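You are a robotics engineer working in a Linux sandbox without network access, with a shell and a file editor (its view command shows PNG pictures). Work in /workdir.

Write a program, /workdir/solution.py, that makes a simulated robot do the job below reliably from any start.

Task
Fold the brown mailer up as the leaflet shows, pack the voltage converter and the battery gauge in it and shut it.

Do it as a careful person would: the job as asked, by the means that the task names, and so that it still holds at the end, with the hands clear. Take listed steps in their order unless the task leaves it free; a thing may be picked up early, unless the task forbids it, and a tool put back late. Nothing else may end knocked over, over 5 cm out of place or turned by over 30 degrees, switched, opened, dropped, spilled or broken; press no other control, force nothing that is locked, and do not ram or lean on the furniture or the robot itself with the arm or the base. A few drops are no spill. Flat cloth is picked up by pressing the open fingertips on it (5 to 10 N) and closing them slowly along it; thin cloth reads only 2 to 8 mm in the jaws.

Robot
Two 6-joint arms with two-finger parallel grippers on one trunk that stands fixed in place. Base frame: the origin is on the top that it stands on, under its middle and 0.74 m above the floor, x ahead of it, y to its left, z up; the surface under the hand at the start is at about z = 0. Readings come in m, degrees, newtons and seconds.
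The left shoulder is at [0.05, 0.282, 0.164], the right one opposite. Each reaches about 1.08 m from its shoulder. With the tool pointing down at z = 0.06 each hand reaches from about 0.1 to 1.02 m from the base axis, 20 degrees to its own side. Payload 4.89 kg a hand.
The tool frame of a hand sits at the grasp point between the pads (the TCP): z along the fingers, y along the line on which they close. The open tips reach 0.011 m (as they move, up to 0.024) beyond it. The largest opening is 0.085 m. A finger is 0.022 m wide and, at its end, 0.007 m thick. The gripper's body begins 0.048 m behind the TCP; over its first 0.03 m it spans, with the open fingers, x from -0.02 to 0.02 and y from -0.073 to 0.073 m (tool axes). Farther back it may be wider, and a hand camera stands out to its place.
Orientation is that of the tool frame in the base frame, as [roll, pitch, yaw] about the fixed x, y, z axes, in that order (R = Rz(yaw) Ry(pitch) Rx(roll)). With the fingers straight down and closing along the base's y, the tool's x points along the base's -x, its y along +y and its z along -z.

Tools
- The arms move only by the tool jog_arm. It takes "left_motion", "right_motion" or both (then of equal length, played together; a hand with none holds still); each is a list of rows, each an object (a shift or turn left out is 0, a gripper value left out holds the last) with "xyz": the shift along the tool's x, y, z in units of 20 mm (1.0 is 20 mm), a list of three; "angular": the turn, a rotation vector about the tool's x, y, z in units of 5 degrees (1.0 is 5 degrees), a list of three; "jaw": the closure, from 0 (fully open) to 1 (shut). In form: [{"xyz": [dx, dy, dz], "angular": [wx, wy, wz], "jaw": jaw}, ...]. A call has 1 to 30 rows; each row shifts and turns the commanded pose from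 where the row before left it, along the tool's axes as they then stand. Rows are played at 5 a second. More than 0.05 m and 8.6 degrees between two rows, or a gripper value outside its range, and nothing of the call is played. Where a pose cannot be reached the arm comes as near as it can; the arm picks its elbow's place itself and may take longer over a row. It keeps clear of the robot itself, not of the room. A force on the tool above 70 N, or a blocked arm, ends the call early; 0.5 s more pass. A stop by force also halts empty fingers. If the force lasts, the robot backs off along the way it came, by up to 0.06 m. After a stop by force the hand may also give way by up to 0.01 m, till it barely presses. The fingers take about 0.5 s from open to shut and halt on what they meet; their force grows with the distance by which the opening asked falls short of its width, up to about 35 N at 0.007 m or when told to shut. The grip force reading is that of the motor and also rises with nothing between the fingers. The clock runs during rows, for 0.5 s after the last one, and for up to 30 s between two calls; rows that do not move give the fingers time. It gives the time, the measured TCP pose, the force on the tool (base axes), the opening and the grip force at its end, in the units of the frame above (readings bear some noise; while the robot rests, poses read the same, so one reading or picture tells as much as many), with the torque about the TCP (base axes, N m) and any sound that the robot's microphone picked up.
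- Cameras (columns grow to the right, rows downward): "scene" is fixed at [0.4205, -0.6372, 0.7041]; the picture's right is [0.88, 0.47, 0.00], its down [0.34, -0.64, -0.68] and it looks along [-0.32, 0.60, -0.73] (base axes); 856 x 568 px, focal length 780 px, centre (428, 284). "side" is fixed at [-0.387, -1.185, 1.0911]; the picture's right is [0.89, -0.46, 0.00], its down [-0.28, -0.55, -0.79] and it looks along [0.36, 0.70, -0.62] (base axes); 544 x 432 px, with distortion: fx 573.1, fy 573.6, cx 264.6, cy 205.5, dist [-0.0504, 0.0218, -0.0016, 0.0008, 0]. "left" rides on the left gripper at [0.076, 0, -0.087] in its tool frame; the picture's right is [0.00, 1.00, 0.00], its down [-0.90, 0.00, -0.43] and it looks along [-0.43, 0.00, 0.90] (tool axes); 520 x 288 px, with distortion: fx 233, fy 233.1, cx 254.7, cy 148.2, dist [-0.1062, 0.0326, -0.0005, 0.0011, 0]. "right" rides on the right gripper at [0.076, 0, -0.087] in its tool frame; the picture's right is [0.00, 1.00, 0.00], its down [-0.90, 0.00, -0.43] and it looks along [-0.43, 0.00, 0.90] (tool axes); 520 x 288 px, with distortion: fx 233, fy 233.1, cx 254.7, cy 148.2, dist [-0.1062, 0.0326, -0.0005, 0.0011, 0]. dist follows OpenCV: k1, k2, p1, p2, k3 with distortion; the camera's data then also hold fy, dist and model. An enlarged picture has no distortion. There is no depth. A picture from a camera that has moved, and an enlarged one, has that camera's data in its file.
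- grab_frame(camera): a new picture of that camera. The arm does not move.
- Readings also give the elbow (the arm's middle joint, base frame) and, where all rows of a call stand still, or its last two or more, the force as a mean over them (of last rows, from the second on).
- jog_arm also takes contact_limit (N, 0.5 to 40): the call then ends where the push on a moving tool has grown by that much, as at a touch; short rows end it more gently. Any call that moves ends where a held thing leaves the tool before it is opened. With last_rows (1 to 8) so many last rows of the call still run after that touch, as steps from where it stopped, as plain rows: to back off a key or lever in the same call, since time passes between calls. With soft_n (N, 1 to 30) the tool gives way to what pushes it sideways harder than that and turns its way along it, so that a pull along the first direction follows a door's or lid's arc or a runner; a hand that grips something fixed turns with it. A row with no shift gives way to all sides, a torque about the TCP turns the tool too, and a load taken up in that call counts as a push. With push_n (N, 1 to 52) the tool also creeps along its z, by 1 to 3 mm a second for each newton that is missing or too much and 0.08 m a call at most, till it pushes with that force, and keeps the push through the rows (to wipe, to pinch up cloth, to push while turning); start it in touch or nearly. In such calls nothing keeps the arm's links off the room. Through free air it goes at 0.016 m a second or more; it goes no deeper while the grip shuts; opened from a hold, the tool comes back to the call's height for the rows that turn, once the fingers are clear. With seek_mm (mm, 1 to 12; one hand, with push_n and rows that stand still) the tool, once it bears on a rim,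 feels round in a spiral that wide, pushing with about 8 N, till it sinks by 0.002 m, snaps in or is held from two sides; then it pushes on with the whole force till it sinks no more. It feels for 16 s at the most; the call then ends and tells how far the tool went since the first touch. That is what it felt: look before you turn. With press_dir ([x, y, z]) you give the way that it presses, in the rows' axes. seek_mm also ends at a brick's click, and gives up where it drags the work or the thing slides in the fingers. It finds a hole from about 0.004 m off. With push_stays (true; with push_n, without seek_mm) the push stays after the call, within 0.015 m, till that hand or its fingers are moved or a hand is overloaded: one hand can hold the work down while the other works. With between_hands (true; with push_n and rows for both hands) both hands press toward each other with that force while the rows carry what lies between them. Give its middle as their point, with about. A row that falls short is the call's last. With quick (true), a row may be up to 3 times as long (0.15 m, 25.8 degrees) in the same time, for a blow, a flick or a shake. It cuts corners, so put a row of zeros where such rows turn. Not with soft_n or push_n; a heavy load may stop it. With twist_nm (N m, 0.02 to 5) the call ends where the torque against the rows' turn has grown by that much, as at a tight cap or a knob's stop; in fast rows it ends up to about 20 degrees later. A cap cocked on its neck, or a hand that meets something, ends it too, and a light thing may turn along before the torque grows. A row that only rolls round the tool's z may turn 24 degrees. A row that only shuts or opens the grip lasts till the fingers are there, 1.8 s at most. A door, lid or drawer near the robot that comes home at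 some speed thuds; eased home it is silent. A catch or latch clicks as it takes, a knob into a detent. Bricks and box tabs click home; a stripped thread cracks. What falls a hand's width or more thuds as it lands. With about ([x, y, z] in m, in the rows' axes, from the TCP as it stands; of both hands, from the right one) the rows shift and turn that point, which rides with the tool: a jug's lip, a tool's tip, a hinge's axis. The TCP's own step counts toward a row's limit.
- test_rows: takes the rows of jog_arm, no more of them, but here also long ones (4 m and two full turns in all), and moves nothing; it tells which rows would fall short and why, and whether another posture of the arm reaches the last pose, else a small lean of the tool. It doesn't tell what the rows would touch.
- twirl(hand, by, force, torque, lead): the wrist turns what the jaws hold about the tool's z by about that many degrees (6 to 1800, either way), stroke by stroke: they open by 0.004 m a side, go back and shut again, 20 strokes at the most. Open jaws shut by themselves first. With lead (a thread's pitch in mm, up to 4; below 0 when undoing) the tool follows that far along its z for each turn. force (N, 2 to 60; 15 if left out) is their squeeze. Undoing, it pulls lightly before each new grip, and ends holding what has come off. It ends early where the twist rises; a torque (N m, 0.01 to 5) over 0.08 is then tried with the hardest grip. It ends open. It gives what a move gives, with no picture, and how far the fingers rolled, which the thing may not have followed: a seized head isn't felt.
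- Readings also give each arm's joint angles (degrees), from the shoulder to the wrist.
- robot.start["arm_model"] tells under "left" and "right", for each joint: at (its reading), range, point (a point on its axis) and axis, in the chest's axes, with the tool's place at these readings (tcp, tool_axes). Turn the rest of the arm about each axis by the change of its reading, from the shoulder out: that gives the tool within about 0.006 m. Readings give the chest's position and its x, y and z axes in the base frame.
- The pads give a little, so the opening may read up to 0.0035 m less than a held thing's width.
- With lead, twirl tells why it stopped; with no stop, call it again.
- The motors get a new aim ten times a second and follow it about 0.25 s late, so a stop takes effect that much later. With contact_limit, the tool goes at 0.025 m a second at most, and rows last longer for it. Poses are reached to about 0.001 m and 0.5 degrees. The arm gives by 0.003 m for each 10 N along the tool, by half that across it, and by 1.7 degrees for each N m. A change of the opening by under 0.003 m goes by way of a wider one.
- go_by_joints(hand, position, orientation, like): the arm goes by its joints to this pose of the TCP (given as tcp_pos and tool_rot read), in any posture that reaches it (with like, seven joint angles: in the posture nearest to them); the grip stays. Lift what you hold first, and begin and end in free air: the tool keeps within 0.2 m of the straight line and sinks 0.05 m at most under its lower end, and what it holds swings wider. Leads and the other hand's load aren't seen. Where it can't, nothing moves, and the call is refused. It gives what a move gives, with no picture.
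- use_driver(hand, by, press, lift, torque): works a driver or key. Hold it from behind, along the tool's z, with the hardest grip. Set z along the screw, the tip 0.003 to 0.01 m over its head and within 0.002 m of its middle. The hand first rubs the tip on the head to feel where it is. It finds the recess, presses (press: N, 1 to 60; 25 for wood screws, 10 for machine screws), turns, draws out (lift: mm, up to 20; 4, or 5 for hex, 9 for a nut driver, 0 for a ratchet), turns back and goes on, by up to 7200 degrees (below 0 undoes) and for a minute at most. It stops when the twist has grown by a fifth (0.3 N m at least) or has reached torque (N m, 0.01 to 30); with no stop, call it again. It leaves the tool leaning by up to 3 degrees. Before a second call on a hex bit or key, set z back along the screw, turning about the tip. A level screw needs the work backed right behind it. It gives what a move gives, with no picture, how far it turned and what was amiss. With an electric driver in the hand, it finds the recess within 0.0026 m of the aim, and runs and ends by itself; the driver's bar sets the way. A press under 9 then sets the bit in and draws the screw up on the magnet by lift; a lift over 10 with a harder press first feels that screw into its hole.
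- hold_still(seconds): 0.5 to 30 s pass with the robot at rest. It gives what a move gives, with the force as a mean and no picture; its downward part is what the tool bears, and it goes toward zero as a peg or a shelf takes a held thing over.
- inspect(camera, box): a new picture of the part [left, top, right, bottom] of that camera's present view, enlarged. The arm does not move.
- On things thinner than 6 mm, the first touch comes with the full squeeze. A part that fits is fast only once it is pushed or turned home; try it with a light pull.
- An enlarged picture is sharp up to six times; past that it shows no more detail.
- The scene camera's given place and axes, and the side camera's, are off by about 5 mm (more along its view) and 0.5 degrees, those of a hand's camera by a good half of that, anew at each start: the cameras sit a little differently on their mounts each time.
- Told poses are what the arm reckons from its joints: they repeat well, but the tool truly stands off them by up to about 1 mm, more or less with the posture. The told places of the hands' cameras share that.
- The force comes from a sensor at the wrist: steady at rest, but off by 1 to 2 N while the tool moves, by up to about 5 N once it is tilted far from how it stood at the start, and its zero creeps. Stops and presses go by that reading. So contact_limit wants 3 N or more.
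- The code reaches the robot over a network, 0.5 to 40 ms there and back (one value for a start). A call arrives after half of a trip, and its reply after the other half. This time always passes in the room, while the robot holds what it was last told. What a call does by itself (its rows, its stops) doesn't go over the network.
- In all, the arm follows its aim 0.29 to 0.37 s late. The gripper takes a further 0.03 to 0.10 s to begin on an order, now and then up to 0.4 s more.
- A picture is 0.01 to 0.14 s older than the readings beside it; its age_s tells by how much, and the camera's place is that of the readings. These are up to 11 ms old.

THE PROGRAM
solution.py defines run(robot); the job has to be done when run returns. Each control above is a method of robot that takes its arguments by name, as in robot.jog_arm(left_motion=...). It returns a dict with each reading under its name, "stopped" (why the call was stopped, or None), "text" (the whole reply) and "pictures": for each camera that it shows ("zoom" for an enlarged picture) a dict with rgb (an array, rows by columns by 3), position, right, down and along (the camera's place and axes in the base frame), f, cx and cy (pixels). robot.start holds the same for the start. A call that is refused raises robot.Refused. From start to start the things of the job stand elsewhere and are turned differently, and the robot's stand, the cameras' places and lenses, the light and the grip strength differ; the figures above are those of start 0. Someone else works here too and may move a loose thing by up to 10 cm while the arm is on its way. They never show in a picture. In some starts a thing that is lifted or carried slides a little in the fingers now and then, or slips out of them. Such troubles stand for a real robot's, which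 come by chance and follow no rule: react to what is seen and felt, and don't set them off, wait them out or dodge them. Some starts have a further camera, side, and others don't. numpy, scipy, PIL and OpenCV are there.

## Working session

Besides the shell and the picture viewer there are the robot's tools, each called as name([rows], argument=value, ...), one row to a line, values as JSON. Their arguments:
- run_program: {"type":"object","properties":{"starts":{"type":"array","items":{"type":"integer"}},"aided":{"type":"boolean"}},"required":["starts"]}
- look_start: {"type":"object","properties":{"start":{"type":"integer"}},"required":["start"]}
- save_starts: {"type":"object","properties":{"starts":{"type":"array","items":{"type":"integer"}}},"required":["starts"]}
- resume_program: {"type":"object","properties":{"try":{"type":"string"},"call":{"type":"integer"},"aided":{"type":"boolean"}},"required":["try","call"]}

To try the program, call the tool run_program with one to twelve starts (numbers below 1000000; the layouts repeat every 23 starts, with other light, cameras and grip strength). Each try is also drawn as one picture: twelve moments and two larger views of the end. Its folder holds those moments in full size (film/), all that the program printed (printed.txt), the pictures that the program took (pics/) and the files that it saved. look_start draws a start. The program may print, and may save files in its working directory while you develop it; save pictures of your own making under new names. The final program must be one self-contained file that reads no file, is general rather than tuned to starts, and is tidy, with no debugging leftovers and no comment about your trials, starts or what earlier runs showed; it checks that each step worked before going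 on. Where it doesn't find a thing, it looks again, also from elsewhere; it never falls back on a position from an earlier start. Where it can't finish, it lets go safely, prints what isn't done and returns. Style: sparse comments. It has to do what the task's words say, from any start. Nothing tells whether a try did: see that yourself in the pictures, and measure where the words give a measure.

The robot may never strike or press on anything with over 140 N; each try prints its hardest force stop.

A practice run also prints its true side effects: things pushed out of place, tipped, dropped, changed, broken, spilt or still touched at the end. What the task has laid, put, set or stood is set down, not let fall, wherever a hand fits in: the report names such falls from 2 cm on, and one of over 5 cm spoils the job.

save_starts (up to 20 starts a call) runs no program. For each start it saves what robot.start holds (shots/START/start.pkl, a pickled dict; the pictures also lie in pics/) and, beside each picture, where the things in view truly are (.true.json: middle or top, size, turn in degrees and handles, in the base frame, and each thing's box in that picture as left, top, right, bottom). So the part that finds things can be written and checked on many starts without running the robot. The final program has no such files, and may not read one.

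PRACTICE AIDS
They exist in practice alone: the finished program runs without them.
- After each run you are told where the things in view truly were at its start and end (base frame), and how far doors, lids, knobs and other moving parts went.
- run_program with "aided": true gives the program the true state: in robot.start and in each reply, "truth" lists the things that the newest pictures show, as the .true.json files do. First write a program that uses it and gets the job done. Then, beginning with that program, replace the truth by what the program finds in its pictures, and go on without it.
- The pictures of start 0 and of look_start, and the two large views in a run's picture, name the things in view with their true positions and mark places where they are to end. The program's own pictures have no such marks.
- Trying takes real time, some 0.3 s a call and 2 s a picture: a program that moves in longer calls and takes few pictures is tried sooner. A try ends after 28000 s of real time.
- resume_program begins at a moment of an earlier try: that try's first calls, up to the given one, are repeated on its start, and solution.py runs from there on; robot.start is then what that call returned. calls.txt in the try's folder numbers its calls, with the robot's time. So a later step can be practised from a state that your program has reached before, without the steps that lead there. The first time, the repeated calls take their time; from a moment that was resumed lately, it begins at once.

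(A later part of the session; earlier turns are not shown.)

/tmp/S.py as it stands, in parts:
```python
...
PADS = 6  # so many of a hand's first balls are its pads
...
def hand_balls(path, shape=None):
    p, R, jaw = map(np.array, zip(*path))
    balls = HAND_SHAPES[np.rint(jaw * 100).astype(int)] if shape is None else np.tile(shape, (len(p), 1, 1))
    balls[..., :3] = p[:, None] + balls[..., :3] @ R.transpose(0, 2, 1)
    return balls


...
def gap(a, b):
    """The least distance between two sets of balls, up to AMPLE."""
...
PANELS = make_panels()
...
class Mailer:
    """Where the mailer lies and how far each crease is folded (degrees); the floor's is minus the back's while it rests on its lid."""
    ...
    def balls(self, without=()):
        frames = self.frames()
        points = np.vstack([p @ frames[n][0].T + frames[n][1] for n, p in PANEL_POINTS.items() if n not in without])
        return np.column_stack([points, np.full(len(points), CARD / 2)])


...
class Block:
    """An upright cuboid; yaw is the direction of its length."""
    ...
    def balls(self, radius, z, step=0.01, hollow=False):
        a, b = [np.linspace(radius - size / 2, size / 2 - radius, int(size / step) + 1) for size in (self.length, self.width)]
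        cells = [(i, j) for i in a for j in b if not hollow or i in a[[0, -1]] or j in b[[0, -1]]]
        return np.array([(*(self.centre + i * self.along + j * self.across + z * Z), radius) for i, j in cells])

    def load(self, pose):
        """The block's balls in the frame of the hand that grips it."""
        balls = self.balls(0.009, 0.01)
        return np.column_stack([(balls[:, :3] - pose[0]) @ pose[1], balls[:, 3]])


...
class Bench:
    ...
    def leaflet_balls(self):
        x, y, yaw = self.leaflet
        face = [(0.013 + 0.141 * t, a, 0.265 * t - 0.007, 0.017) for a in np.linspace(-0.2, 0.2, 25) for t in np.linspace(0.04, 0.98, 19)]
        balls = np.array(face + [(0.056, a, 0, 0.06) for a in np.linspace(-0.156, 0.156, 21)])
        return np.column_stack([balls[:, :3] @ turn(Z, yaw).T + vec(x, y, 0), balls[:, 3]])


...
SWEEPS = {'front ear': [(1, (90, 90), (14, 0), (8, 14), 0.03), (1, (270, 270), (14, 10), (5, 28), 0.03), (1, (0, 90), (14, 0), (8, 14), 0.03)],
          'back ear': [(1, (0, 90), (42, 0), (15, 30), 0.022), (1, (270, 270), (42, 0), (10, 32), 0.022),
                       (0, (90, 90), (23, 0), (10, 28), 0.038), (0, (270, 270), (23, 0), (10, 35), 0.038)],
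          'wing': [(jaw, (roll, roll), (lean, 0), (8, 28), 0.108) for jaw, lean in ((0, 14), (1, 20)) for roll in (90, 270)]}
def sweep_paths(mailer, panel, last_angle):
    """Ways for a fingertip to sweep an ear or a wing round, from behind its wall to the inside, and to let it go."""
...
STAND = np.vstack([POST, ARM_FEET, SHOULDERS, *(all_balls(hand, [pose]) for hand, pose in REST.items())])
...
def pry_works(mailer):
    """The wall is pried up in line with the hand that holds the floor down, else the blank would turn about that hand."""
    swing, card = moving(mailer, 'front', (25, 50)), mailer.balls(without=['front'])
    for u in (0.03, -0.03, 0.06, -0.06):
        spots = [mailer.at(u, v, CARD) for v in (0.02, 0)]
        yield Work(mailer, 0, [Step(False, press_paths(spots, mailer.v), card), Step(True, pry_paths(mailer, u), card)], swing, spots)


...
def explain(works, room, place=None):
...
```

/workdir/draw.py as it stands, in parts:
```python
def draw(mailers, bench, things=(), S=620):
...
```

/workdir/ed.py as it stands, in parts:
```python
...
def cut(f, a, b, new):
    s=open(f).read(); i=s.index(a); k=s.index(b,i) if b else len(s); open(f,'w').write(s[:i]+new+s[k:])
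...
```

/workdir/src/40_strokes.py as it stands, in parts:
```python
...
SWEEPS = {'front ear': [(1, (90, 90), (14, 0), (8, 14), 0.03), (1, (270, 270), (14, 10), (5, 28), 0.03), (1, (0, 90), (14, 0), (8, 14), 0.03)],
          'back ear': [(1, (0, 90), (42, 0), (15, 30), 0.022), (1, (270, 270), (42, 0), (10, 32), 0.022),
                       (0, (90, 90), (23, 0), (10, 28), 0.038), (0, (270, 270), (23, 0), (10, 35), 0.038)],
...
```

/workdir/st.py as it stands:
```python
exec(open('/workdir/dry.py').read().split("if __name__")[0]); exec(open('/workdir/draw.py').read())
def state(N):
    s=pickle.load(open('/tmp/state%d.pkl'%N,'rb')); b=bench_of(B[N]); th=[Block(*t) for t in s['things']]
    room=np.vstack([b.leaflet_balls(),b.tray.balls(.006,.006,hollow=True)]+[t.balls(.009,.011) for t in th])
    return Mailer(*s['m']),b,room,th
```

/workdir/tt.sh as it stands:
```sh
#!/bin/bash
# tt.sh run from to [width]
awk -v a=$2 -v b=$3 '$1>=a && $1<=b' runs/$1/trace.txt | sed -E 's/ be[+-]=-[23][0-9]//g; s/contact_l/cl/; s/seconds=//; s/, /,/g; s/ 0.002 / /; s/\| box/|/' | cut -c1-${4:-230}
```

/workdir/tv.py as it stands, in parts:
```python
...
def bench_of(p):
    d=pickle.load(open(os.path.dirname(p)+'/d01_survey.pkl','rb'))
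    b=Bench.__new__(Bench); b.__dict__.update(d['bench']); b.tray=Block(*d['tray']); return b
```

```bash
cd /workdir; ./lg.sh 060_start23 0 170; ./tt.sh 060_start23 215 260 220
```

```text
[23] survey err 0.8 -0.5 -0.1 agree 0.24 leaf [0.41 0. 2. ] [-0.05 0.626] things 2
[26] thing ([-1, -1], 1) close 0.84 ([-1, 0], 1)
clearing the work place: the fingers did not close on the thing ; [66] P l0 r8 75,0 ; [99] P l-1 r11 0,6 ; [123] slide ; [139] P l-1 r12 0,48
[148] ['the left upper arm leant on something, up to 8 N']
left [0.1614, 0.1661, 0.1206] [-137.8, 0.0, 125.8] elbow [-0.1141, 0.4309, 0.5521]
right [0.2779, 0.1232, 0.0274] [159.9, 18.8, -57.5] elbow [0.2062, -0.261, 0.53]
[150] ['the left upper arm leant on something, up to 6 N']
left [0.1105, 0.1294, 0.0841] [-173.1, 0.2, 126.0] elbow [-0.062, 0.539, 0.5541]
right [0.278, 0.1232, 0.0273] [159.9, 18.8, -57.5] elbow [0.2062, -0.261, 0.53] ; [165] slide ; [176] P r1 r13 5,24 ; [206] slide ; [220] P r1 r3 6,0,2,0,0,11
rolling the ends: an ear is not folded in
[261] seen err 0.3 -1.2 -0.2 moved 16 -1 -1 agree 0.22 | true front=80 lid=-7 be+=3 w+=70 | est lid=0 fe+=17 be+=-15 w+=0 ; [261] slide
[276] seen err 0.2 0.1 0.1 moved 0 1 -0 agree 0.20 | true lid=-7 fe+=-1 be+=3 w+=70 | est lid=0 fe+=17 be+=-15 w+=0 ; [276] P l-1 r12 0,0,0,0,0,0
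[306] seen err 0.9 -0.7 0.7 moved 0 0 0 agree 0.22 | true front=80 lid=-9 fe+=-1 be+=3 w+=70 | est lid=0 fe+=9 be+=10 w+=0 ; [306] P l-1 r14 0,0,0,0
[328] seen err 1.0 -0.1 0.3 moved 1 0 -0 agree 0.22 | true front=81 back=82 lid=-9 fe+=-1 be+=3 w+=70 | est lid=0 be+=10 w+=0 ; [328] P l-1 r14 0,0,0,0
[348] seen err 1.2 -0.4 0.9 moved 1 1 0 agree 0.22 | true front=81 back=82 lid=-9 be+=3 w+=70 | est lid=0 be+=10 w+=0 ; [348] P l-1 r14 0,0,0,0
logged:2076 < do:1916 < do:2078 < run:2084
215 663 j L=1  | l [-33.6,-1.4,308.4] o85.1 F[0.1,-0.7,0.3] | r [35.3,-81.9,100.5] o30.1 F[1.3,-0.3,0.0] | 0.212 0.082 -65.0 0 back=89 front=73
217 668 j L=19  | r [35.3,-81.9,100.6] o30.1 F[0.8,0.5,0.3] | 0.212 0.082 -65.0 0 back=89 front=73
218 671 j R=10  | r [109.4,-43.4,279.1] o85.1 F[0.7,0.7,-0.3] | 0.212 0.082 -65.0 0 back=89 front=73
220 676 j R=20  | 0.212 0.082 -65.0 0 back=89 front=73
221 711 j L=23  | l [-32.0,-78.8,102.0] o30.4 F[0.5,-0.4,0.9] | 0.212 0.082 -65.0 0 back=89 front=73
222 712 j L=1  | l [-33.2,-79.0,101.0] o30.4 F[0.4,0.0,0.9] | 0.212 0.082 -65.0 0 back=89 front=73
224 717 j L=10 cl=12  | l [-33.9,-64.2,47.7] o30.4 F[0.2,-0.4,1.1] | 0.212 0.082 -65.0 0 back=89 front=73
225 718 j L=2  | l [-33.9,-64.2,47.7] o2.9 F[0.6,0.1,0.9] | 0.212 0.082 -65.0 0 back=89 front=74
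226 719 j L=2  | l [-33.8,-52.2,49.5] o2.9 F[0.2,-1.1,0.3] | 0.212 0.083 -65.0 0 back=88 front=89
227 724 j R=22  | l [-34.0,-53.1,49.6] o2.9 F[0.6,-0.8,0.2] | r [156.5,98.6,30.2] o85.1 F[0.4,0.5,0.3] | 0.213 0.083 -65.0 0 back=88 front=89
228 730 j R=24  | l [-22.7,-52.0,48.4] o3.6 F[-37.1,-13.3,8.8] | r [141.8,26.7,46.9] o82.8 F[43.7,14.7,10.4] | 0.198 0.105 0.007 -61.0 3 lid=-21 w+=122 back=121 be+=25 o-=3 o+=-13 front=90 i+=2 t+=8
229 734 h 4  | l [-19.7,-52.0,47.8] o4.0 F[-34.9,-13.3,8.9] | r [142.5,26.7,47.3] o82.8 F[36.4,15.5,10.3] | 0.197 0.107 0.007 -61.0 3 lid=-21 w+=122 back=120 be+=25 o-=3 o+=-13 front=90 i+=2 t+=8
230 737 j R=9  | l [-20.4,-52.4,49.9] o3.2 F[-0.3,0.3,1.5] | r [176.4,15.5,45.7] o85.1 F[0.3,0.5,-0.1] | 0.207 0.095 0.009 -65.0 4 lid=-8 w+=70 back=98 be+=3 o-=3 front=89
231 740 j R=9  | l [-20.3,-52.7,49.9] o2.9 F[0.3,-0.6,1.4] | r [146.5,-87.1,54.5] o0.0 F[-0.2,-0.5,0.4] | 0.207 0.095 0.009 -65.0 4 lid=-8 w+=70 back=93 be+=3 o-=3 front=89
232 744 j R=20  | l [-20.3,-52.7,49.9] o2.9 F[0.3,-0.4,1.4] | r [78.2,-27.5,55.2] o0.0 F[1.0,1.0,0.3] | 0.207 0.095 0.009 -65.0 4 lid=-8 w+=70 back=93 be+=3 o-=3 front=89
233 749 h 4  | l [-20.3,-52.7,49.8] o2.9 F[-0.1,-0.4,1.7] | r [78.3,-27.5,55.1] o0.0 F[0.9,1.5,0.4] | 0.207 0.095 0.009 -65.0 4 lid=-8 w+=70 back=93 be+=3 o-=3 front=89
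234 751 j R=9  | l [-20.3,-52.7,49.8] o2.9 F[0.4,-0.3,1.3] | r [143.9,-21.0,65.8] o0.0 F[-0.4,0.7,-0.3] | 0.207 0.095 0.009 -65.0 4 lid=-8 w+=70 back=92 be+=3 o-=3 front=89
235 757 j R=22  | l [-20.3,-52.7,49.8] o2.9 F[0.3,-0.1,1.3] | r [52.8,61.6,249.2] o76.3 F[0.3,0.5,1.0] | 0.207 0.095 0.009 -65.0 4 lid=-8 w+=70 back=92 be+=3 o-=3 front=89
236 759 j R=8 cl=12  | l [-20.3,-52.7,49.8] o2.9 F[0.1,-0.3,1.6] | r [54.5,59.9,203.7] o76.3 F[0.5,0.6,0.3] | 0.207 0.095 0.009 -65.0 4 lid=-8 w+=70 back=92 be+=3 o-=3 front=89
237 761 j R=2  | l [-20.3,-52.7,49.8] o2.9 F[-0.0,-0.1,1.0] | r [54.5,59.9,203.6] o3.2 F[-0.1,0.4,0.4] | 0.207 0.095 0.009 -65.0 4 flap=3 lid=-7 w+=70 back=92 be+=3 o-=3 front=89
238 762 j R=2  | l [-20.3,-52.8,49.8] o2.9 F[0.4,-0.3,1.2] | r [54.5,59.9,203.6] o30.1 F[0.4,0.0,0.4] | 0.207 0.095 0.009 -65.0 4 lid=-7 w+=70 back=92 be+=3 o-=3 front=89
239 763 j R=3  | l [-20.3,-52.8,49.8] o2.9 F[-0.1,-0.3,1.4] | r [63.2,61.9,257.1] o30.1 F[0.2,0.4,0.3] | 0.207 0.095 0.009 -65.0 4 lid=-7 w+=70 back=92 be+=3 o-=3 front=89
240 767 j R=16  | l [-20.3,-52.8,49.8] o2.9 F[0.1,-0.4,1.3] | r [100.2,22.7,241.9] o85.1 F[0.2,-0.3,0.7] | 0.207 0.095 0.009 -65.0 4 lid=-7 w+=70 back=92 be+=3 o-=3 front=89
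242 770 j L=2  | l [-20.6,-52.7,48.8] o30.1 F[0.1,-0.4,0.3] | r [101.5,20.5,241.9] o85.1 F[-0.0,-0.3,0.7] | 0.207 0.096 -64.0 0 lid=-7 w+=70 back=92 be+=3 front=80
243 771 j L=3  | l [-20.9,-53.7,103.6] o30.1 F[0.3,-0.3,-0.2] | r [101.4,20.5,241.9] o85.1 F[-0.0,-0.5,0.3] | 0.207 0.096 -64.0 0 lid=-7 w+=70 back=92 be+=3 front=80
244 778 j L=24  | r [101.4,20.6,241.9] o85.1 F[0.1,-0.0,-0.1] | 0.207 0.096 -64.0 0 lid=-7 w+=70 back=92 be+=3 front=80
245 783 j R=21  | 0.207 0.096 -64.0 0 lid=-7 w+=70 back=92 be+=3 front=80
246 784 j R=1  | 0.207 0.096 -64.0 0 lid=-7 w+=70 back=92 be+=3 front=80
247 788 j L=18  | l [-19.3,-0.4,308.0] o85.1 F[-0.1,-0.4,0.2] | 0.207 0.096 -64.0 0 lid=-7 w+=70 back=92 be+=3 front=80
249 793 j L=18  | 0.207 0.096 -64.0 0 lid=-7 w+=70 back=92 be+=3 front=80
250 798 j R=20  | r [124.8,-44.4,278.0] o85.1 F[0.2,1.1,-0.1] | 0.207 0.096 -64.0 0 lid=-7 w+=70 back=92 be+=3 front=80
251 798 j R=1  | r [123.9,-45.4,279.0] o85.1 F[0.4,0.9,0.4] | 0.207 0.096 -64.0 0 lid=-7 w+=70 back=92 be+=3 front=80
253 804 j R=20  | 0.207 0.096 -64.0 0 lid=-7 w+=70 back=92 be+=3 front=80
254 804 j R=1  | 0.207 0.096 -64.0 0 lid=-7 w+=70 back=92 be+=3 front=80
255 819 j L=20  | l [-15.4,-61.9,298.0] o85.1 F[0.6,-0.2,0.8] | 0.207 0.096 -64.0 0 lid=-7 w+=70 back=92 be+=3 front=80
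257 824 j L=20  | 0.207 0.096 -64.0 0 lid=-7 w+=70 back=92 be+=3 front=80
258 829 j R=21  | r [107.7,-43.2,280.7] o85.1 F[0.4,0.6,1.1] | 0.207 0.096 -64.0 0 lid=-7 w+=70 back=92 be+=3 front=80
259 830 j R=1  | r [109.0,-43.9,278.7] o85.1 F[0.2,0.9,0.1] | 0.207 0.096 -64.0 0 lid=-7 w+=70 back=92 be+=3 front=80
```

```bash
cd /workdir; cat src/10_geometry.py
```

```text
"""Folds the roll-end mailer, packs the converter and the gauge in it and shuts it."""
import contextlib
import heapq
import itertools
import re

import cv2
import numpy as np
from scipy import ndimage
from scipy.optimize import least_squares
from scipy.spatial import cKDTree
from scipy.spatial.distance import cdist
from scipy.spatial.transform import Rotation

SIDE = {'left': 1, 'right': -1}
OTHER = {'left': 'right', 'right': 'left'}


class Trouble(Exception):
    pass


class Cramped(Trouble):
    pass


def vec(*values):
    return np.array(values, float)


X, Y, Z = np.eye(3)


def unit(v):
    return v / np.linalg.norm(v)


def turn(axis, degrees):
    return cv2.Rodrigues(unit(axis) * np.radians(degrees))[0]


def cos(degrees):
    return np.cos(np.radians(degrees))


def sin(degrees):
    return np.sin(np.radians(degrees))


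def wrap(degrees, period=360):
    return (degrees + period / 2) % period - period / 2


def rotvec(R):
    return Rotation.from_matrix(R).as_rotvec()


def upright(x, lean=0, toward=X):
    """Tool axes: fingers down, camera toward x, then the wrist leaned toward a direction."""
    x = unit(vec(x[0], x[1], 0))
    return turn(np.cross(Z, toward), lean) @ np.column_stack([x, np.cross(x, Z), -Z])


def reach_of(jaw):
    """How far the fingertips stand beyond the TCP."""
    return 0.011 + 0.0132 * (1 - (1 - jaw) ** 2)


def jaw_for(opening):
    return float(np.clip(1 - opening / 0.085, 0, 1))


def pose_at(point, R, local, jaw=1.0):
    """The pose (position, axes, jaw) that brings a point of the tool to a place."""
    return point - R @ local, R, jaw


def between(a, b, step=0.04, swing=8.0, extra_roll=0):
    """Poses that lead from a to b; the roll about the tool's z may go the long way round."""
    axis = np.cross(a[1][:, 2], b[1][:, 2])
    tilt = np.degrees(np.arctan2(np.linalg.norm(axis), a[1][:, 2] @ b[1][:, 2]))
    axis = axis if tilt > 1e-6 else Z
    rest = (turn(axis, tilt) @ a[1]).T @ b[1]
    roll = np.degrees(np.arctan2(rest[1, 0], rest[0, 0]))
    roll -= np.sign(roll) * extra_roll
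    n = int(max(1, np.ceil(np.linalg.norm(b[0] - a[0]) / step), np.ceil(np.hypot(tilt, roll) / swing)))
    return [(a[0] + (b[0] - a[0]) * t, turn(axis, tilt * t) @ a[1] @ turn(Z, roll * t), a[2] + (b[2] - a[2]) * t)
            for t in np.arange(1, n + 1) / n]


def through(poses, **limits):
    return [p for a, b in zip(poses, poses[1:]) for p in between(a, b, **limits)]


def shifted(pose, shift):
    return pose[0] + shift, pose[1], pose[2]


# ---- the robot as balls (x, y, z, radius)

def chain(a, b, radius, n):
    points = a[..., None, :] + (b - a)[..., None, :] * np.linspace(0, 1, n)[:, None]
    return np.concatenate([points, np.full((*points.shape[:-1], 1), radius)], -1)


POST = np.vstack([chain(vec(0, 0, 0.008), vec(0, 0, 0.035), 0.046, 3), chain(vec(-0.06, 0, 0.09), vec(0.035, 0, 0.09), 0.034, 5),
                  chain(vec(0, 0, 0.1), vec(-0.12, 0, 0.8), 0.023, 28)])
ARM_FEET = np.vstack([chain(vec(0.06, y, 0), vec(0.06, y, 0.2), radius, n)[:k] for y in (0.42, -0.42) for radius, n, k in ((0.088, 2, 1), (0.068, 6, 6))])
NOTHING = np.zeros((0, 4))
PADS = 6  # so many of a hand's first balls are its pads
ELBOW_ROOM = 0.27, 0.64, 0.61  # how far the arms may swing out behind, beside and ahead of the stand
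AMPLE = 0.03


def hand_shape(jaw):
    w, tip = 0.0425 * (1 - jaw), reach_of(jaw)
    finger = [(0.005, w + 0.003, tip - 0.007, 0.006), (-0.005, w + 0.003, tip - 0.007, 0.006), (0, w + 0.004, tip - 0.019, 0.011),
              (0, w + 0.008, tip - 0.034, 0.013), (0, 0.016 + 0.85 * w, tip - 0.05, 0.015), (0, 0.03 + 0.6 * w, -0.042, 0.017),
              (0, 0.045 + 0.24 * w, -0.062, 0.019), (0, 0.02, -0.068, 0.022), (0, 0.025, -0.09, 0.022)]
    balls = [(x, s * y, z, r) for x, y, z, r in finger for s in (1, -1)]
    balls += [(-0.038, 0, -0.096, 0.02), (-0.038, 0, -0.112, 0.02), (0.082, 0, -0.098, 0.026), (0.05, 0, -0.115, 0.014)]
    return balls + [(0, 0, z, 0.04) for z in (-0.125, -0.15, -0.18, -0.21, -0.242, -0.265)]


HAND_SHAPES = np.array([hand_shape(jaw) for jaw in np.linspace(0, 1, 101)])


def hand_balls(path, shape=None):
    p, R, jaw = map(np.array, zip(*path))
    balls = HAND_SHAPES[np.rint(jaw * 100).astype(int)] if shape is None else np.tile(shape, (len(p), 1, 1))
    balls[..., :3] = p[:, None] + balls[..., :3] @ R.transpose(0, 2, 1)
    return balls


def arm_balls(hand, path):
    """For each pose the balls of the arm's upper and lower part; and how far the path stays from the arm's limits."""
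    p, R, _ = map(np.array, zip(*path))
    s = SIDE[hand]
    shoulder, wrist = np.tile(vec(0.06, 0.42 * s, 0.164), (len(p), 1)), p - 0.242 * R[..., 2]
    dx, dy, _ = (wrist - shoulder).T
    out = np.hypot(dx, dy)
    pan = np.arctan2(dy, dx) + s * np.arcsin(0.134 / np.maximum(out, 0.135))
    ahead, inward = np.stack([np.cos(pan), np.sin(pan), 0 * pan], 1), s * np.stack([np.sin(pan), -np.cos(pan), 0 * pan], 1)
    link = s * np.cross(inward, R[..., 2])
    bent = np.linalg.norm(link, axis=1)
    link /= bent[:, None] + 1e-9
    bend = wrist - 0.1 * link
    x, z = ((bend - shoulder) * ahead).sum(1), (bend - shoulder)[:, 2]
    span = np.hypot(x, z)
    last = np.unwrap(np.arctan2(-s * (R[..., 1] * link).sum(1), -(R[..., 0] * link).sum(1)))
    lift = np.arctan2(x, z) - np.arccos(np.clip((span ** 2 + 0.425 ** 2 - 0.392 ** 2) / (2 * 0.425 * span), -1, 1))
    elbow = shoulder + 0.425 * (np.sin(lift)[:, None] * ahead + np.cos(lift)[:, None] * Z)
    upper = [chain(shoulder - 0.08 * Z, shoulder + 0.02 * Z, 0.065, 3), chain(shoulder + 0.06 * inward, shoulder + 0.158 * inward, 0.06, 3),
             chain(shoulder + 0.138 * inward, elbow + 0.138 * inward, 0.052, 9), chain(elbow + 0.15 * inward, elbow + 0.02 * inward, 0.057, 4)]
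    forearm = elbow + 0.007 * inward, bend - 0.127 * inward
    lower = [chain(forearm[0], 1.055 * forearm[1] - 0.055 * forearm[0], 0.046, 11), chain(bend - 0.147 * inward, bend, 0.042, 5),
             chain(bend - 0.02 * link, wrist, 0.042, 4)]
    slack = np.min([out - 0.17, bent - 0.4, span - 0.17, 0.795 - span, 0.15 * (np.radians(171) - abs(last))])
    return np.hstack(upper), np.hstack(lower), slack


def all_balls(hand, path):
    return np.hstack([hand_balls(path), *arm_balls(hand, path)[:2]]).reshape(-1, 4)


def bulk(hand, path):
    """The arm as the robot reckons it when it keeps its arms apart: stouter, and with open fingers."""
    upper, lower, _ = arm_balls(hand, path)
    parts = hand_balls(path), hand_balls([(p, R, 0) for p, R, _ in path])[:, :16], lower[:, 11:], lower[:, :11], upper
    return np.hstack([part + vec(0, 0, 0, more) for part, more in zip(parts, (0.002, -0.005, 0.004, 0.01, 0.032))]).reshape(-1, 4)


def gap(a, b):
    """The least distance between two sets of balls, up to AMPLE."""
    a = a.reshape(-1, 4)
    for _ in range(3):
        if not len(b):
            return AMPLE
        low, high = (b[:, :3] - b[:, 3:]).min(0) - AMPLE, (b[:, :3] + b[:, 3:]).max(0) + AMPLE
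        a, b = b, a[np.all((a[:, :3] + a[:, 3:] > low) & (a[:, :3] - a[:, 3:] < high), 1)]
    return (cdist(a[:, :3], b[:, :3]) - a[:, 3:] - b[:, 3]).min(initial=AMPLE)


def clearance(hand, path, hard, bodies=NOTHING, load=None, enough=-1.0):
    """The least room along a path; bodies are the other arm's, load is what the hand holds."""
    upper, lower, least = arm_balls(hand, path)
    if least < enough:
        return least
    own = hand_balls(path)
    apart = np.linalg.norm(own[:, :, None, :3] - upper[:, None, :, :3], axis=3) - own[:, :, None, 3] - upper[:, None, :, 3] - 0.014
    x, y, z, radius = np.hstack([own[:, PADS:], lower, upper]).T
    least = min(least, apart.min(), (z - radius).min() + 0.01, *(limit - (way + radius).max() for limit, way in zip(ELBOW_ROOM, (-x, abs(y), x))))
    if load is not None:
        own = np.hstack([own, hand_balls(path, load)])
    firm = np.column_stack([hard[:, :3], np.maximum(hard[:, 3], 0.003)])
    for part, others in (own, POST), (own, hard), *itertools.product((lower, upper), (POST, firm)):
        if least >= enough:
            least = min(least, gap(part, others))
    if least >= enough and len(bodies):
        least = min(least, gap(bulk(hand, path), bodies), gap(own, bodies))
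    return least


def sampled(path, count=12):
    return path[::max(1, len(path) // count)] + path[-1:]


# ---- the mailer: u along its length, v toward the lid, from the middle of its floor

CARD = 0.003
HINGE_V, HINGE_U, EAR_U = 0.0515, 0.088, 0.085


def mirrored(half):
    return half + [(-u, v) for u, v in half[::-1]]


def make_panels():
    """name: (parent, distance of the hinge from the middle, outward direction, outline in the flat blank)."""
    notch = [(0.011 * cos(a), -0.111 + 0.011 * sin(a)) for a in (0, 30, 60)]
    corner = [(0.0524 + 0.02 * cos(a), 0.243 + 0.02 * sin(a)) for a in (0, 30, 60, 90)]
    panels = {'floor': (None, HINGE_V, Y, mirrored([(0.088, -0.0515), (0.088, 0.0515)])),
              'front': ('floor', HINGE_V, -Y, mirrored(notch[::-1] + [(0.085, -0.111), (0.085, -0.0515)])),
              'back': ('floor', HINGE_V, Y, mirrored([(0.085, 0.0515), (0.085, 0.11)])),
              'lid': ('back', 0.11, Y, mirrored([(0.0778, 0.11), (0.0778, 0.21)])),
              'flap': ('lid', 0.21, Y, mirrored([(0.0724, 0.21)] + corner))}
    ear = [(0.085, 0.0545), (0.1327, 0.0545), (0.1327, 0.0935), (0.1074, 0.107), (0.085, 0.109)]
    wing = [(0.0778, 0.113), (0.0837, 0.114), (0.096, 0.12), (0.1117, 0.1335), (0.1268, 0.154), (0.1268, 0.1864), (0.0778, 0.204)]
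    inner = [(0.154, 0.0486), (0.2117, 0.0455), (0.2117, 0.009), (0.2144, 0.009)]
    for s in (1, -1):
        ends = {'outer': ('floor', HINGE_U, [(0.088, -0.0529), (0.147, -0.0529), (0.147, 0.0529), (0.088, 0.0529)]),
                'top': (('outer', s), 0.147, [(0.147, -0.0529), (0.154, -0.0486), (0.154, 0.0486), (0.147, 0.0529)]),
                'inner': (('top', s), 0.154, [(u, -v) for u, v in inner] + inner[::-1]),
                'front ear': ('front', EAR_U, [(u, -v) for u, v in ear[::-1]]),
                'back ear': ('back', EAR_U, ear), 'wing': ('lid', 0.077, wing)}
        for name, (parent, hinge, outline) in ends.items():
            panels[name, s] = (parent, hinge, s * X, [(s * u, v) for u, v in outline[::s]])
    return {name: (*rest, np.array([(u, v, CARD / 2) for u, v in outline])) for name, (*rest, outline) in panels.items()}


PANELS = make_panels()


def spread(outline, step):
    """Points on and within an outline."""
    rim = [a + (b - a) * t for a, b in zip(outline, np.roll(outline, -1, 0))
           for t in np.arange(0, 1, step / max(step, np.linalg.norm(b - a)))]
    low, high = outline.min(0), outline.max(0)
    grid = [vec(u, v, low[2]) for u in np.arange(low[0] + step, high[0], step) for v in np.arange(low[1] + step, high[1], step)]
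    return np.array(rim + [p for p in grid if cv2.pointPolygonTest(outline[:, :2].astype('f4'), (p[0], p[1]), False) > 0])


PANEL_POINTS = {name: spread(panel[3], 0.012) for name, panel in PANELS.items()}


class Mailer:
    """Where the mailer lies and how far each crease is folded (degrees); the floor's is minus the back's while it rests on its lid."""

    def __init__(self, x, y, yaw, folds=None):
        self.centre, self.yaw, self.R = vec(x, y, 0), yaw, turn(Z, yaw)
        self.folds = {**dict.fromkeys(PANELS, 0), **(folds or {})}
        self.u, self.v = self.R[:, 0], self.R[:, 1]

    def at(self, u, v, z):
        return self.centre + self.R @ vec(u, v, z)

    def local(self, point):
        return (point - self.centre) @ self.R

    def moved(self, x, y, yaw):
        return Mailer(x, y, yaw, self.folds)

    def near(self, other, distance, degrees):
        return np.linalg.norm(self.centre - other.centre) < distance and abs(wrap(self.yaw - other.yaw)) < degrees

    def folded(self, folds):
        return Mailer(*self.centre[:2], self.yaw, {**self.folds, **folds})

    def frames(self):
        """For each panel, the turn and shift that take it from the flat blank to its place."""
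        frames = {None: (self.R, self.centre)}
        for name, (parent, hinge, out, _) in PANELS.items():
            R, t = frames[parent]
            fold, pivot = turn(np.cross(out, Z), self.folds[name]), hinge * out + CARD / 2 * Z
            frames[name] = R @ fold, t + R @ (pivot - fold @ pivot)
        return frames

    def balls(self, without=()):
        frames = self.frames()
        points = np.vstack([p @ frames[n][0].T + frames[n][1] for n, p in PANEL_POINTS.items() if n not in without])
        return np.column_stack([points, np.full(len(points), CARD / 2)])
```

```bash
cd /workdir; export OMP_NUM_THREADS=1; cat > /tmp/q.py <<'E'
exec(open('/tmp/S.py').read())
m=Mailer(0,0,0,{'front':89,'back':89,('back ear',1):-33,('back ear',-1):-33})
ear=('back ear',1); wing=m.balls(without=[p for p in PANELS if p!=('wing',1)]); rest=m.balls(without=[ear,('wing',1)])
def show(v):
    SWEEPS['back ear']=[v]; p=next(sweep_paths(m,ear,160))
    g=[gap(hand_balls([q])[:,PADS:],wing) for q in p]; g2=[gap(hand_balls([q])[:,:PADS],wing) for q in p];h=[gap(hand_balls([q])[:,PADS:],rest) for q in p]
    print(v,'wing %.0f@%d pads %.0f rest %.0f@%d'%(min(g)*1000,np.argmin(g),min(g2)*1000,min(h)*1000,np.argmin(h)), np.round(np.array(g[:14])*1000).astype(int).tolist())
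for v in list(SWEEPS['back ear']): show(v)
for lean in (23,30,36,42):
  for h in (.03,.038):
    show((0,(90,90),(lean,0),(10,28),h))
for lean in (30,36):
  for h in (.015,.022,.03):
    show((1,(0,90),(lean,0),(15,30),h))
E
python3 /tmp/q.py; grep -h "plan" runs/0[56]*/log.txt | grep -E "\[[0-9]+, [0-9]+, [0-9]+, [0-9]+, [0-9]+, [0-9]+\]" | sed -E 's/.*room (\S+) \[(.*)\].*/\2/' | awk -F, '{print $3}' | sort | uniq -c; grep -l -E "plan.*\[[0-9]+, [0-9]+, [23], [0-9]+, [0-9]+, [0-9]+\]" runs/*/log.txt; cat /tmp/dry_a.txt
```

```text
(1, (0, 90), (42, 0), (15, 30), 0.022) wing 15@1 pads 30 rest 18@17 [21, 15, 20, 25, 28, 29, 29, 30, 30, 30, 30, 26, 23, 21]
(1, (270, 270), (42, 0), (10, 32), 0.022) wing -4@16 pads 30 rest -6@22 [25, 17, 15, 12, 9, 7, 5, 4, 4, 5, 7, 10, 19, 27]
(0, (90, 90), (23, 0), (10, 28), 0.038) wing -1@8 pads 22 rest 21@10 [25, 17, 14, 11, 8, 5, 2, -1, -1, 0, 3, 9, 16, 24]
(0, (270, 270), (23, 0), (10, 35), 0.038) wing -1@8 pads 22 rest 16@22 [25, 17, 14, 11, 8, 5, 2, -1, -1, 0, 3, 10, 17, 26]
(0, (90, 90), (23, 0), (10, 28), 0.03) wing -0@8 pads 28 rest 14@10 [25, 17, 14, 11, 8, 4, 2, 0, 0, 1, 3, 9, 16, 24]
(0, (90, 90), (23, 0), (10, 28), 0.038) wing -1@8 pads 22 rest 21@10 [25, 17, 14, 11, 8, 5, 2, -1, -1, 0, 3, 9, 16, 24]
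(0, (90, 90), (30, 0), (10, 28), 0.03) wing 9@7 pads 29 rest 3@11 [26, 17, 15, 14, 12, 10, 9, 9, 9, 9, 10, 13, 18, 24]
(0, (90, 90), (30, 0), (10, 28), 0.038) wing 5@8 pads 24 rest 9@10 [26, 17, 15, 13, 12, 9, 6, 5, 5, 6, 8, 12, 17, 24]
(0, (90, 90), (36, 0), (10, 28), 0.03) wing 15@8 pads 29 rest -5@11 [28, 19, 18, 17, 17, 16, 16, 15, 15, 16, 17, 17, 20, 25]
(0, (90, 90), (36, 0), (10, 28), 0.038) wing 10@8 pads 26 rest -0@10 [28, 18, 17, 17, 15, 13, 11, 10, 10, 11, 12, 14, 19, 24]
(0, (90, 90), (42, 0), (10, 28), 0.03) wing 16@22 pads 29 rest -9@12 [30, 22, 22, 22, 22, 22, 21, 21, 21, 21, 22, 21, 22, 26]
(0, (90, 90), (42, 0), (10, 28), 0.038) wing 16@8 pads 27 rest -9@11 [30, 20, 20, 20, 19, 17, 16, 16, 16, 16, 17, 18, 20, 24]
(1, (0, 90), (30, 0), (15, 30), 0.015) wing 0@1 pads 30 rest 13@17 [6, 0, 7, 10, 8, 6, 5, 5, 6, 7, 9, 9, 11, 15]
(1, (0, 90), (30, 0), (15, 30), 0.022) wing -3@1 pads 30 rest 18@17 [3, -3, 4, 10, 10, 8, 7, 7, 8, 9, 10, 11, 13, 17]
(1, (0, 90), (30, 0), (15, 30), 0.03) wing -4@1 pads 27 rest 24@17 [2, -4, 2, 6, 10, 12, 10, 11, 11, 12, 14, 14, 14, 15]
(1, (0, 90), (36, 0), (15, 30), 0.015) wing 10@1 pads 30 rest 13@17 [15, 10, 15, 17, 17, 17, 17, 18, 18, 19, 19, 17, 16, 17]
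(1, (0, 90), (36, 0), (15, 30), 0.022) wing 6@1 pads 30 rest 18@17 [12, 6, 13, 18, 18, 18, 18, 18, 19, 19, 20, 18, 17, 18]
(1, (0, 90), (36, 0), (15, 30), 0.03) wing 3@1 pads 27 rest 24@17 [10, 3, 8, 13, 17, 20, 20, 20, 21, 21, 22, 20, 19, 18]
     36  0
      1  2
runs/060_start23/log.txt
```

```bash
cd /workdir; export OMP_NUM_THREADS=1; cat > /tmp/q.py <<'E'
from ed import *
cut(S,"          'back ear': [","          'wing':","""          'back ear': [(1, (0, 90), (42, 0), (15, 30), 0.022), (1, (0, 90), (36, 0), (15, 30), 0.016),
                       (0, (90, 90), (34, 0), (10, 28), 0.035), (0, (270, 270), (34, 0), (10, 35), 0.035)],
""")
E
PYTHONPATH=. python3 /tmp/q.py; cat ed.py; grep -n -A5 "^SWEEPS" src/40_strokes.py; cat t2.py; cat /tmp/dry_a.txt; python3 - <<'E'
import pickle
B=pickle.load(open('/workdir/benches.pkl','rb'))
for n in (0,6,16,18): print(n,B[n]['m'][:3],B[n]['bench']['leaflet'],B[n]['bench']['depth'],B[n]['tray'])
E
```

```text
def sub(f, a, b, n=1):
    s=open(f).read(); assert a in s, (f, a); open(f,'w').write(s.replace(a,b) if n==0 else s.replace(a,b,n))
def cut(f, a, b, new):
    s=open(f).read(); i=s.index(a); k=s.index(b,i) if b else len(s); open(f,'w').write(s[:i]+new+s[k:])
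G,RIG,V,ROOM,S,P,J=['src/%s.py'%n for n in '10_geometry 20_rig 30_vision 35_room 40_strokes 45_plan 50_job'.split()]
103:SWEEPS = {'front ear': [(1, (90, 90), (14, 0), (8, 14), 0.03), (1, (270, 270), (14, 10), (5, 28), 0.03), (1, (0, 90), (14, 0), (8, 14), 0.03)],
104-          'back ear': [(1, (0, 90), (42, 0), (15, 30), 0.022), (1, (0, 90), (36, 0), (15, 30), 0.016),
105-                       (0, (90, 90), (34, 0), (10, 28), 0.035), (0, (270, 270), (34, 0), (10, 35), 0.035)],
106-          'wing': [(jaw, (roll, roll), (lean, 0), (8, 28), 0.108) for jaw, lean in ((0, 14), (1, 20)) for roll in (90, 270)]}
107-
108-
# dry run up to the failure; saves the state
exec(open('dry.py').read().split("if __name__")[0])
for N in map(int,sys.argv[1:]):
    j=dry(N)
    pickle.dump(dict(m=(*j.mailer.centre[:2],j.mailer.yaw,j.mailer.folds),things=[(t.centre,t.yaw,t.length,t.width) for t in j.things.values()],aim=j.rig.aim),open('/tmp/state%d.pkl'%N,'wb'))
0 (np.float64(0.148), np.float64(0.132), -64.0) (np.float64(0.4180000000000007), np.float64(3.885780586188048e-16), np.float64(2.0)) [-0.05  0.63] (array([ 0.16958014, -0.26480325,  0.        ]), 9.272602081298828, np.float64(0.18730877685546893), np.float64(0.12845534515380871))
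6 (np.float64(0.159), np.float64(0.144), -99.0) (np.float64(0.3940000000000007), np.float64(-0.07199999999999968), np.float64(352.0)) [-0.05   0.626] (array([ 0.19318015, -0.25906804,  0.        ]), 28.70595359802246, np.float64(0.18782150268554704), np.float64(0.12797013092041026))
16 (np.float64(0.14), np.float64(0.082), -101.0) (np.float64(0.4020000000000007), np.float64(0.09200000000000047), np.float64(2.0)) [-0.05   0.622] (array([ 0.19189362, -0.25904794,  0.        ]), 31.39027214050293, np.float64(0.18845338439941423), np.float64(0.12872758483886731))
18 (np.float64(0.142), np.float64(0.106), -101.0) (np.float64(0.4140000000000007), np.float64(0.028000000000000413), np.float64(4.0)) [-0.05   0.626] (array([ 0.25380969, -0.21706668,  0.        ]), 172.7468032836914, np.float64(0.1865938110351564), np.float64(0.12941864013671886))
```

```bash
cd /workdir; cat src/35_room.py | sed -n 1,110p; cat draw.py
```

```text
# ---- finding the other things by colour: wood is warm, the tray blue, all else neutral

SIZES = (0.064, 0.04), (0.058, 0.032)  # of the converter and the gauge
THING_HEIGHT, TRAY_RIM = 0.017, 0.012


def blueness(view, channel=2):
    rgb = cv2.GaussianBlur(view.rgb.astype('f4'), (0, 0), 0.7) + 8
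    return np.log(rgb[..., channel] / rgb[..., 0])


def mosaic(views, images, xs, ys, heights, mailer=None):
    """From above: the mean over the views of the least value at these heights; NaN where none sees it."""
    total, count, top = 0, 0, plane(xs, ys, heights[-1])
    for view, image in zip(views, images):
        values, free = zip(*[view.flattened(image.astype('f4'), plane(xs, ys, z)) for z in heights])
        weight = np.all(free, 0) / np.linalg.norm(top - view.place()[0], axis=2) ** 3
        if mailer:
            weight[weight > 0] *= in_sight(view, mailer, top[weight > 0])
        total, count = total + np.min(values, 0) * weight, count + weight
    return np.where(count > 0, total / np.maximum(count, 1e-9), np.nan)


class Block:
    """An upright cuboid; yaw is the direction of its length."""

    def __init__(self, centre, yaw, length, width):
        self.centre, self.yaw, self.length, self.width = vec(*centre[:2], 0), yaw, length, width
        self.size, (self.along, self.across) = (length, width), turn(Z, yaw)[:, :2].T

    def covers(self, points, margin=0):
        d = points - self.centre
        return (abs(d @ self.along) < self.length / 2 + margin) & (abs(d @ self.across) < self.width / 2 + margin)

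    def balls(self, radius, z, step=0.01, hollow=False):
        a, b = [np.linspace(radius - size / 2, size / 2 - radius, int(size / step) + 1) for size in (self.length, self.width)]
        cells = [(i, j) for i in a for j in b if not hollow or i in a[[0, -1]] or j in b[[0, -1]]]
        return np.array([(*(self.centre + i * self.along + j * self.across + z * Z), radius) for i, j in cells])

    def load(self, pose):
        """The block's balls in the frame of the hand that grips it."""
        balls = self.balls(0.009, 0.01)
        return np.column_stack([(balls[:, :3] - pose[0]) @ pose[1], balls[:, 3]])


def blocks_in(mask, xs, ys):
    """The rectangles round the patches of a mask, each with the share that the patch fills."""
    step = xs[1] - xs[0]
    for contour in cv2.findContours(mask.astype(np.uint8), cv2.RETR_EXTERNAL, cv2.CHAIN_APPROX_NONE)[0]:
        (i, j), (a, b), angle = cv2.minAreaRect(contour[..., ::-1].copy())
        if a * b > 0:
            block = Block((xs[0] + i * step, ys[0] + j * step), angle + 90 * (b > a), (max(a, b) + 0.5) * step, (min(a, b) + 0.5) * step)
            yield block, cv2.contourArea(contour) / (a * b)


def disc(size):
    return cv2.getStructuringElement(cv2.MORPH_ELLIPSE, (size, size))


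class Bench:
    """The table's extent, the leaflet and the tray, from views that cover them."""

    def __init__(self, views):
        xs, ys = np.arange(-0.35, 0.7, 0.004), np.arange(-0.44, 0.44, 0.004)
        near = plane(np.arange(0.03, 0.28, 0.01), np.arange(-0.3, 0.3, 0.01), 0)
        self.wood = {}
        for name in {view.name for view in views}:
            seen = [view.at(blueness(view), near) for view in views if view.name == name]
            self.wood[name] = np.percentile(np.concatenate([tint[free] for tint, free in seen]), 40)
        wood = mosaic(views, [self.tint(view) < 0.25 for view in views], xs, ys, [0])
        rows = ndimage.label(((wood > 0.5).sum(1) > 0.2 * np.isfinite(wood).sum(1)) | np.isnan(wood).all(1))[0]
        self.depth = xs[rows == rows[np.searchsorted(xs, 0.15)]][[0, -1]]
        paper = mosaic(views, [(abs(self.tint(view) - 0.5) < 0.25) - 0.5 for view in views], xs, ys, [0])
        paper[(xs < self.depth[0] + 0.03) | (xs > self.depth[1] - 0.03)] = 0
        self.leaflet = self.find_leaflet(np.nan_to_num(paper), xs, ys)
        self.tray = self.find_tray(views)

    def tint(self, view):
        return blueness(view) - self.wood[view.name]

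    def neutral(self, view):
        """How much each pixel looks like the things' grey and black, or like the gauge's green and red."""
        tint, green = self.tint(view), blueness(view, 1) - 0.4 * blueness(view)
        odd = abs(green - np.median(green)) - 0.13
        return np.clip(np.minimum(np.maximum(tint - 0.2, odd), 0.85 - tint) * 7 + 0.5, 0, 1)

    def holds(self, points, margin):
        return bool(np.all((points[..., 0] > self.depth[0] + margin) & (points[..., 0] < self.depth[1] - margin)))

    @staticmethod
    def find_leaflet(paper, xs, ys):
        """The middle of the leaflet's foot and the direction in which it leans back."""
        cells, found = plane(*[np.arange(-66, 67) * (xs[1] - xs[0])] * 2, 0), []
        for yaw in np.arange(0, 360, 2.0):
            back, along = np.moveaxis(cells @ turn(Z, yaw)[:, :2], -1, 0)
            sign = np.where((back > 0) & (abs(along) < 0.21), 1, -1) * (abs(back) < 0.02) * (abs(along) < 0.25)
            score = cv2.filter2D(paper, -1, sign.astype(float), borderType=cv2.BORDER_CONSTANT)
            away = plane(xs, ys, 0) - 0.15 * X
            score[away @ turn(Z, yaw)[:, 0] < np.maximum(0.15, 0.75 * np.linalg.norm(away, axis=2))] = 0
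            i, j = np.unravel_index(score.argmax(), score.shape)
            found.append((score[i, j], xs[i], ys[j], yaw))
        return max(found)[1:]

    def find_tray(self, views):
        xs, ys = np.arange(-0.2, 0.5, 0.002), np.arange(-0.44, 0.44, 0.002)
        blue = mosaic(views, [self.tint(view) > 0.95 for view in views], xs, ys, [TRAY_RIM - 0.002]) > 0.5
        blue[(xs < self.depth[0]) | (xs > self.depth[1])] = False
        blue = cv2.morphologyEx(cv2.morphologyEx(blue.astype(np.uint8), cv2.MORPH_OPEN, disc(3)), cv2.MORPH_CLOSE, disc(25))
def draw(mailers, bench, things=(), S=620):
    im = np.full((int(.95*S), int(.72*S), 3), 255, np.uint8)
    P = lambda p: (int((p[0]+.17)*S), int((.475-p[1])*S))
    for x in bench.depth: cv2.line(im, P((x,-1)), P((x,1)), (0,0,0), 1)
    for b in np.vstack([POST[:8], ARM_FEET[[0,7]]]): cv2.circle(im, P(b), int(b[3]*S), (90,90,90), 1)
    for b in SHOULDERS: cv2.circle(im, P(b), int(b[3]*S), (220,220,220), 1)
    for b in bench.leaflet_balls()[::19]: cv2.circle(im, P(b), int(b[3]*S), (0,160,0), -1)
    for t in [bench.tray, *things]:
        cv2.polylines(im, [np.array([P(t.centre+a*t.along*t.length/2+b*t.across*t.width/2) for a,b in ((1,1),(1,-1),(-1,-1),(-1,1))])], True, (255,0,0), 1)
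    for m, c in zip(mailers, [(0,100,200),(200,0,200),(0,0,255),(120,120,0)]):
        for n,(R,t) in list(m.frames().items())[1:]: cv2.polylines(im, [np.array([P(p) for p in PANELS[n][3]@R.T+t])], True, c, 1)
    return im
def bench_of(o):
    b=Bench.__new__(Bench); b.__dict__.update(o['bench']); b.tray=Block(*o['tray']); return b
```

```bash
cd /workdir; export OMP_NUM_THREADS=1; ./mk.sh e0.py; cp solution.py /tmp/S.py; (python3 t2.py 0 18 6 16 > /tmp/dry_b.txt 2>&1 &); sed -i "s#open('/workdir/dry.py')#open('/workdir/dry.py')#" st.py; cat > /tmp/q.py <<'E'
exec(open('/workdir/st.py').read())
import tv_
E
cat > /tmp/q.py <<'E'
exec(open('/workdir/st.py').read())
s=pickle.load(open('runs/060_start39/d01_survey.pkl','rb')); b=bench_of(s)
th=[Block(*t) for t in s['things']]; print(s['things'], s['prior'][:3])
th=[Block((.30,-.32),0,.058,.032),Block((.01,-.227),0,.064,.04)]
room=np.vstack([b.leaflet_balls(),b.tray.balls(.006,.006,hollow=True)]+[t.balls(.009,.011) for t in th])
m0=Mailer(*s['prior']); m=Mailer(.14,.136,-110); m1=Mailer(.14,.172,-101.2)
for x in (m0,m1,m):
    print(x.centre,x.yaw, 'gap', gap(x.balls(),np.vstack([room,STAND]))); explain(pry_works(x),room)
cv2.imwrite('v.png',np.hstack([draw([x],b,th) for x in (m0,m1,m)]))
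E
python3 /tmp/q.py; ./tt.sh 060_start39 39 52 200; cat /tmp/dry_a.txt
```

```text
[(array([ 0.01, -0.23,  0.  ]), np.int64(84), 0.064, 0.04), (array([ 0.01, -0.13,  0.  ]), np.int64(177), 0.058, 0.032)] (np.float64(0.14030986202897933), np.float64(0.08220208482498231), np.float64(-101.25021864825645))
[0.1403 0.0822 0.    ] -101.25021864825645 gap -0.03152868864896465
  end 0 space -27 r#0 card 30 table 29 ; l#0 card 30 hand-post -20
  end 0 space -27 l#0 card 30 table 29 ; r#0 card 30 lower-post -39
  end 0 space -27 r#0 card 30 table 29 ; l#0 card 30 reach 14
  end 0 space -27 l#0 card 30 table 29 ; r#0 card 30 lower-post -29
  end 0 space -27 r#0 card 30 table 29 ; l#0 card 30 hand-post -45
  end 0 space -27 l#0 card 30 table 29 ; r#0 card 30 hand-post -45
  end 0 space -27 r#0 card 30 table 29 ; l#0 card 30 reach -13
  end 0 space -27 l#0 card 30 table 29 ; r#0 card 30 lower-post -5
[0.14  0.172 0.   ] -101.2 gap -0.014264964175037918
  end 0 space 17 r#0 card 30 table 29 ; l#0 card 30 reach -12
  end 0 space 17 l#0 card 30 table 29 ; r#0 card 30 lower-post -11
  end 0 space 17 r#0 card 30 table 29 ; l#0 card 30 beside -79
  end 0 space 17 l#16 card 30 table 29 ; r#0 card 30 table 29
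  end 0 space 17 r#0 card 30 table 29 ; l#0 card 30 reach 15
  end 0 space 17 l#0 card 30 table 29 ; r#0 card 30 lower-post -39
  end 0 space 17 r#0 card 30 table 29 ; l#0 card 30 behind -118
  end 0 space 17 l#42 card 30 table 29 ; r#0 card 30 table 29
[0.14  0.136 0.   ] -110 gap -0.009410849466396044
  end 0 space -4 r#0 card 30 table 29 ; l#0 card 30 reach 3
  end 0 space -4 l#0 card 30 table 29 ; r#0 card 30 lower-post -25
  end 0 space -4 r#0 card 30 table 29 ; l#0 card 30 beside -48
  end 0 space -4 l#1 card 29 table 29 ; r#0 card 30 table 29
  end 0 space -4 r#0 card 30 table 29 ; l#0 card 30 hand-post 26
  end 0 space -4 l#0 card 30 table 29 ; r#0 card 30 lower-post -49
  end 0 space -4 r#0 card 30 table 29 ; l#0 card 30 beside -80
  end 0 space -4 l#1 card 30 table 29 ; r#0 card 30 table 29
39 108 j R=1  | 0.14 0.082 -101.0 0 
40 116 j L=29  | l [0.7,-6.6,58.9] o0.0 F[0.6,0.9,0.8] | 0.14 0.082 -101.0 0 
42 118 j L=1  | l [1.2,-4.6,36.3] o0.0 F[0.2,0.5,0.9] | 0.14 0.082 -101.0 0 
43 120 j L=8 cl=4.0 STOP | l [1.4,-4.0,28.2] o0.0 F[0.4,1.1,1.1] | 0.14 0.082 -101.0 0 
44 123 j L=15 push_n=18  | l [-30.3,-14.3,27.6] o0.0 F[6.8,1.1,17.8] | 0.14 0.136 -110.0 0 
45 125 j L=3  | l [-35.9,-5.7,75.5] o0.0 F[0.3,0.6,0.1] | 0.14 0.136 -110.0 0 
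46 129 j L=19  | l [-26.4,17.3,281.0] o85.1 F[0.3,0.3,0.0] | 0.14 0.136 -110.0 0 
48 134 j L=18  | 0.14 0.136 -110.0 0 
49 140 j R=26  | r [40.9,-22.9,267.4] o85.1 F[-0.6,0.4,-0.4] | 0.14 0.136 -110.0 0 
51 146 j R=26  | 0.14 0.136 -110.0 0 
52 147 j R=1  | 0.14 0.136 -110.0 0 
```

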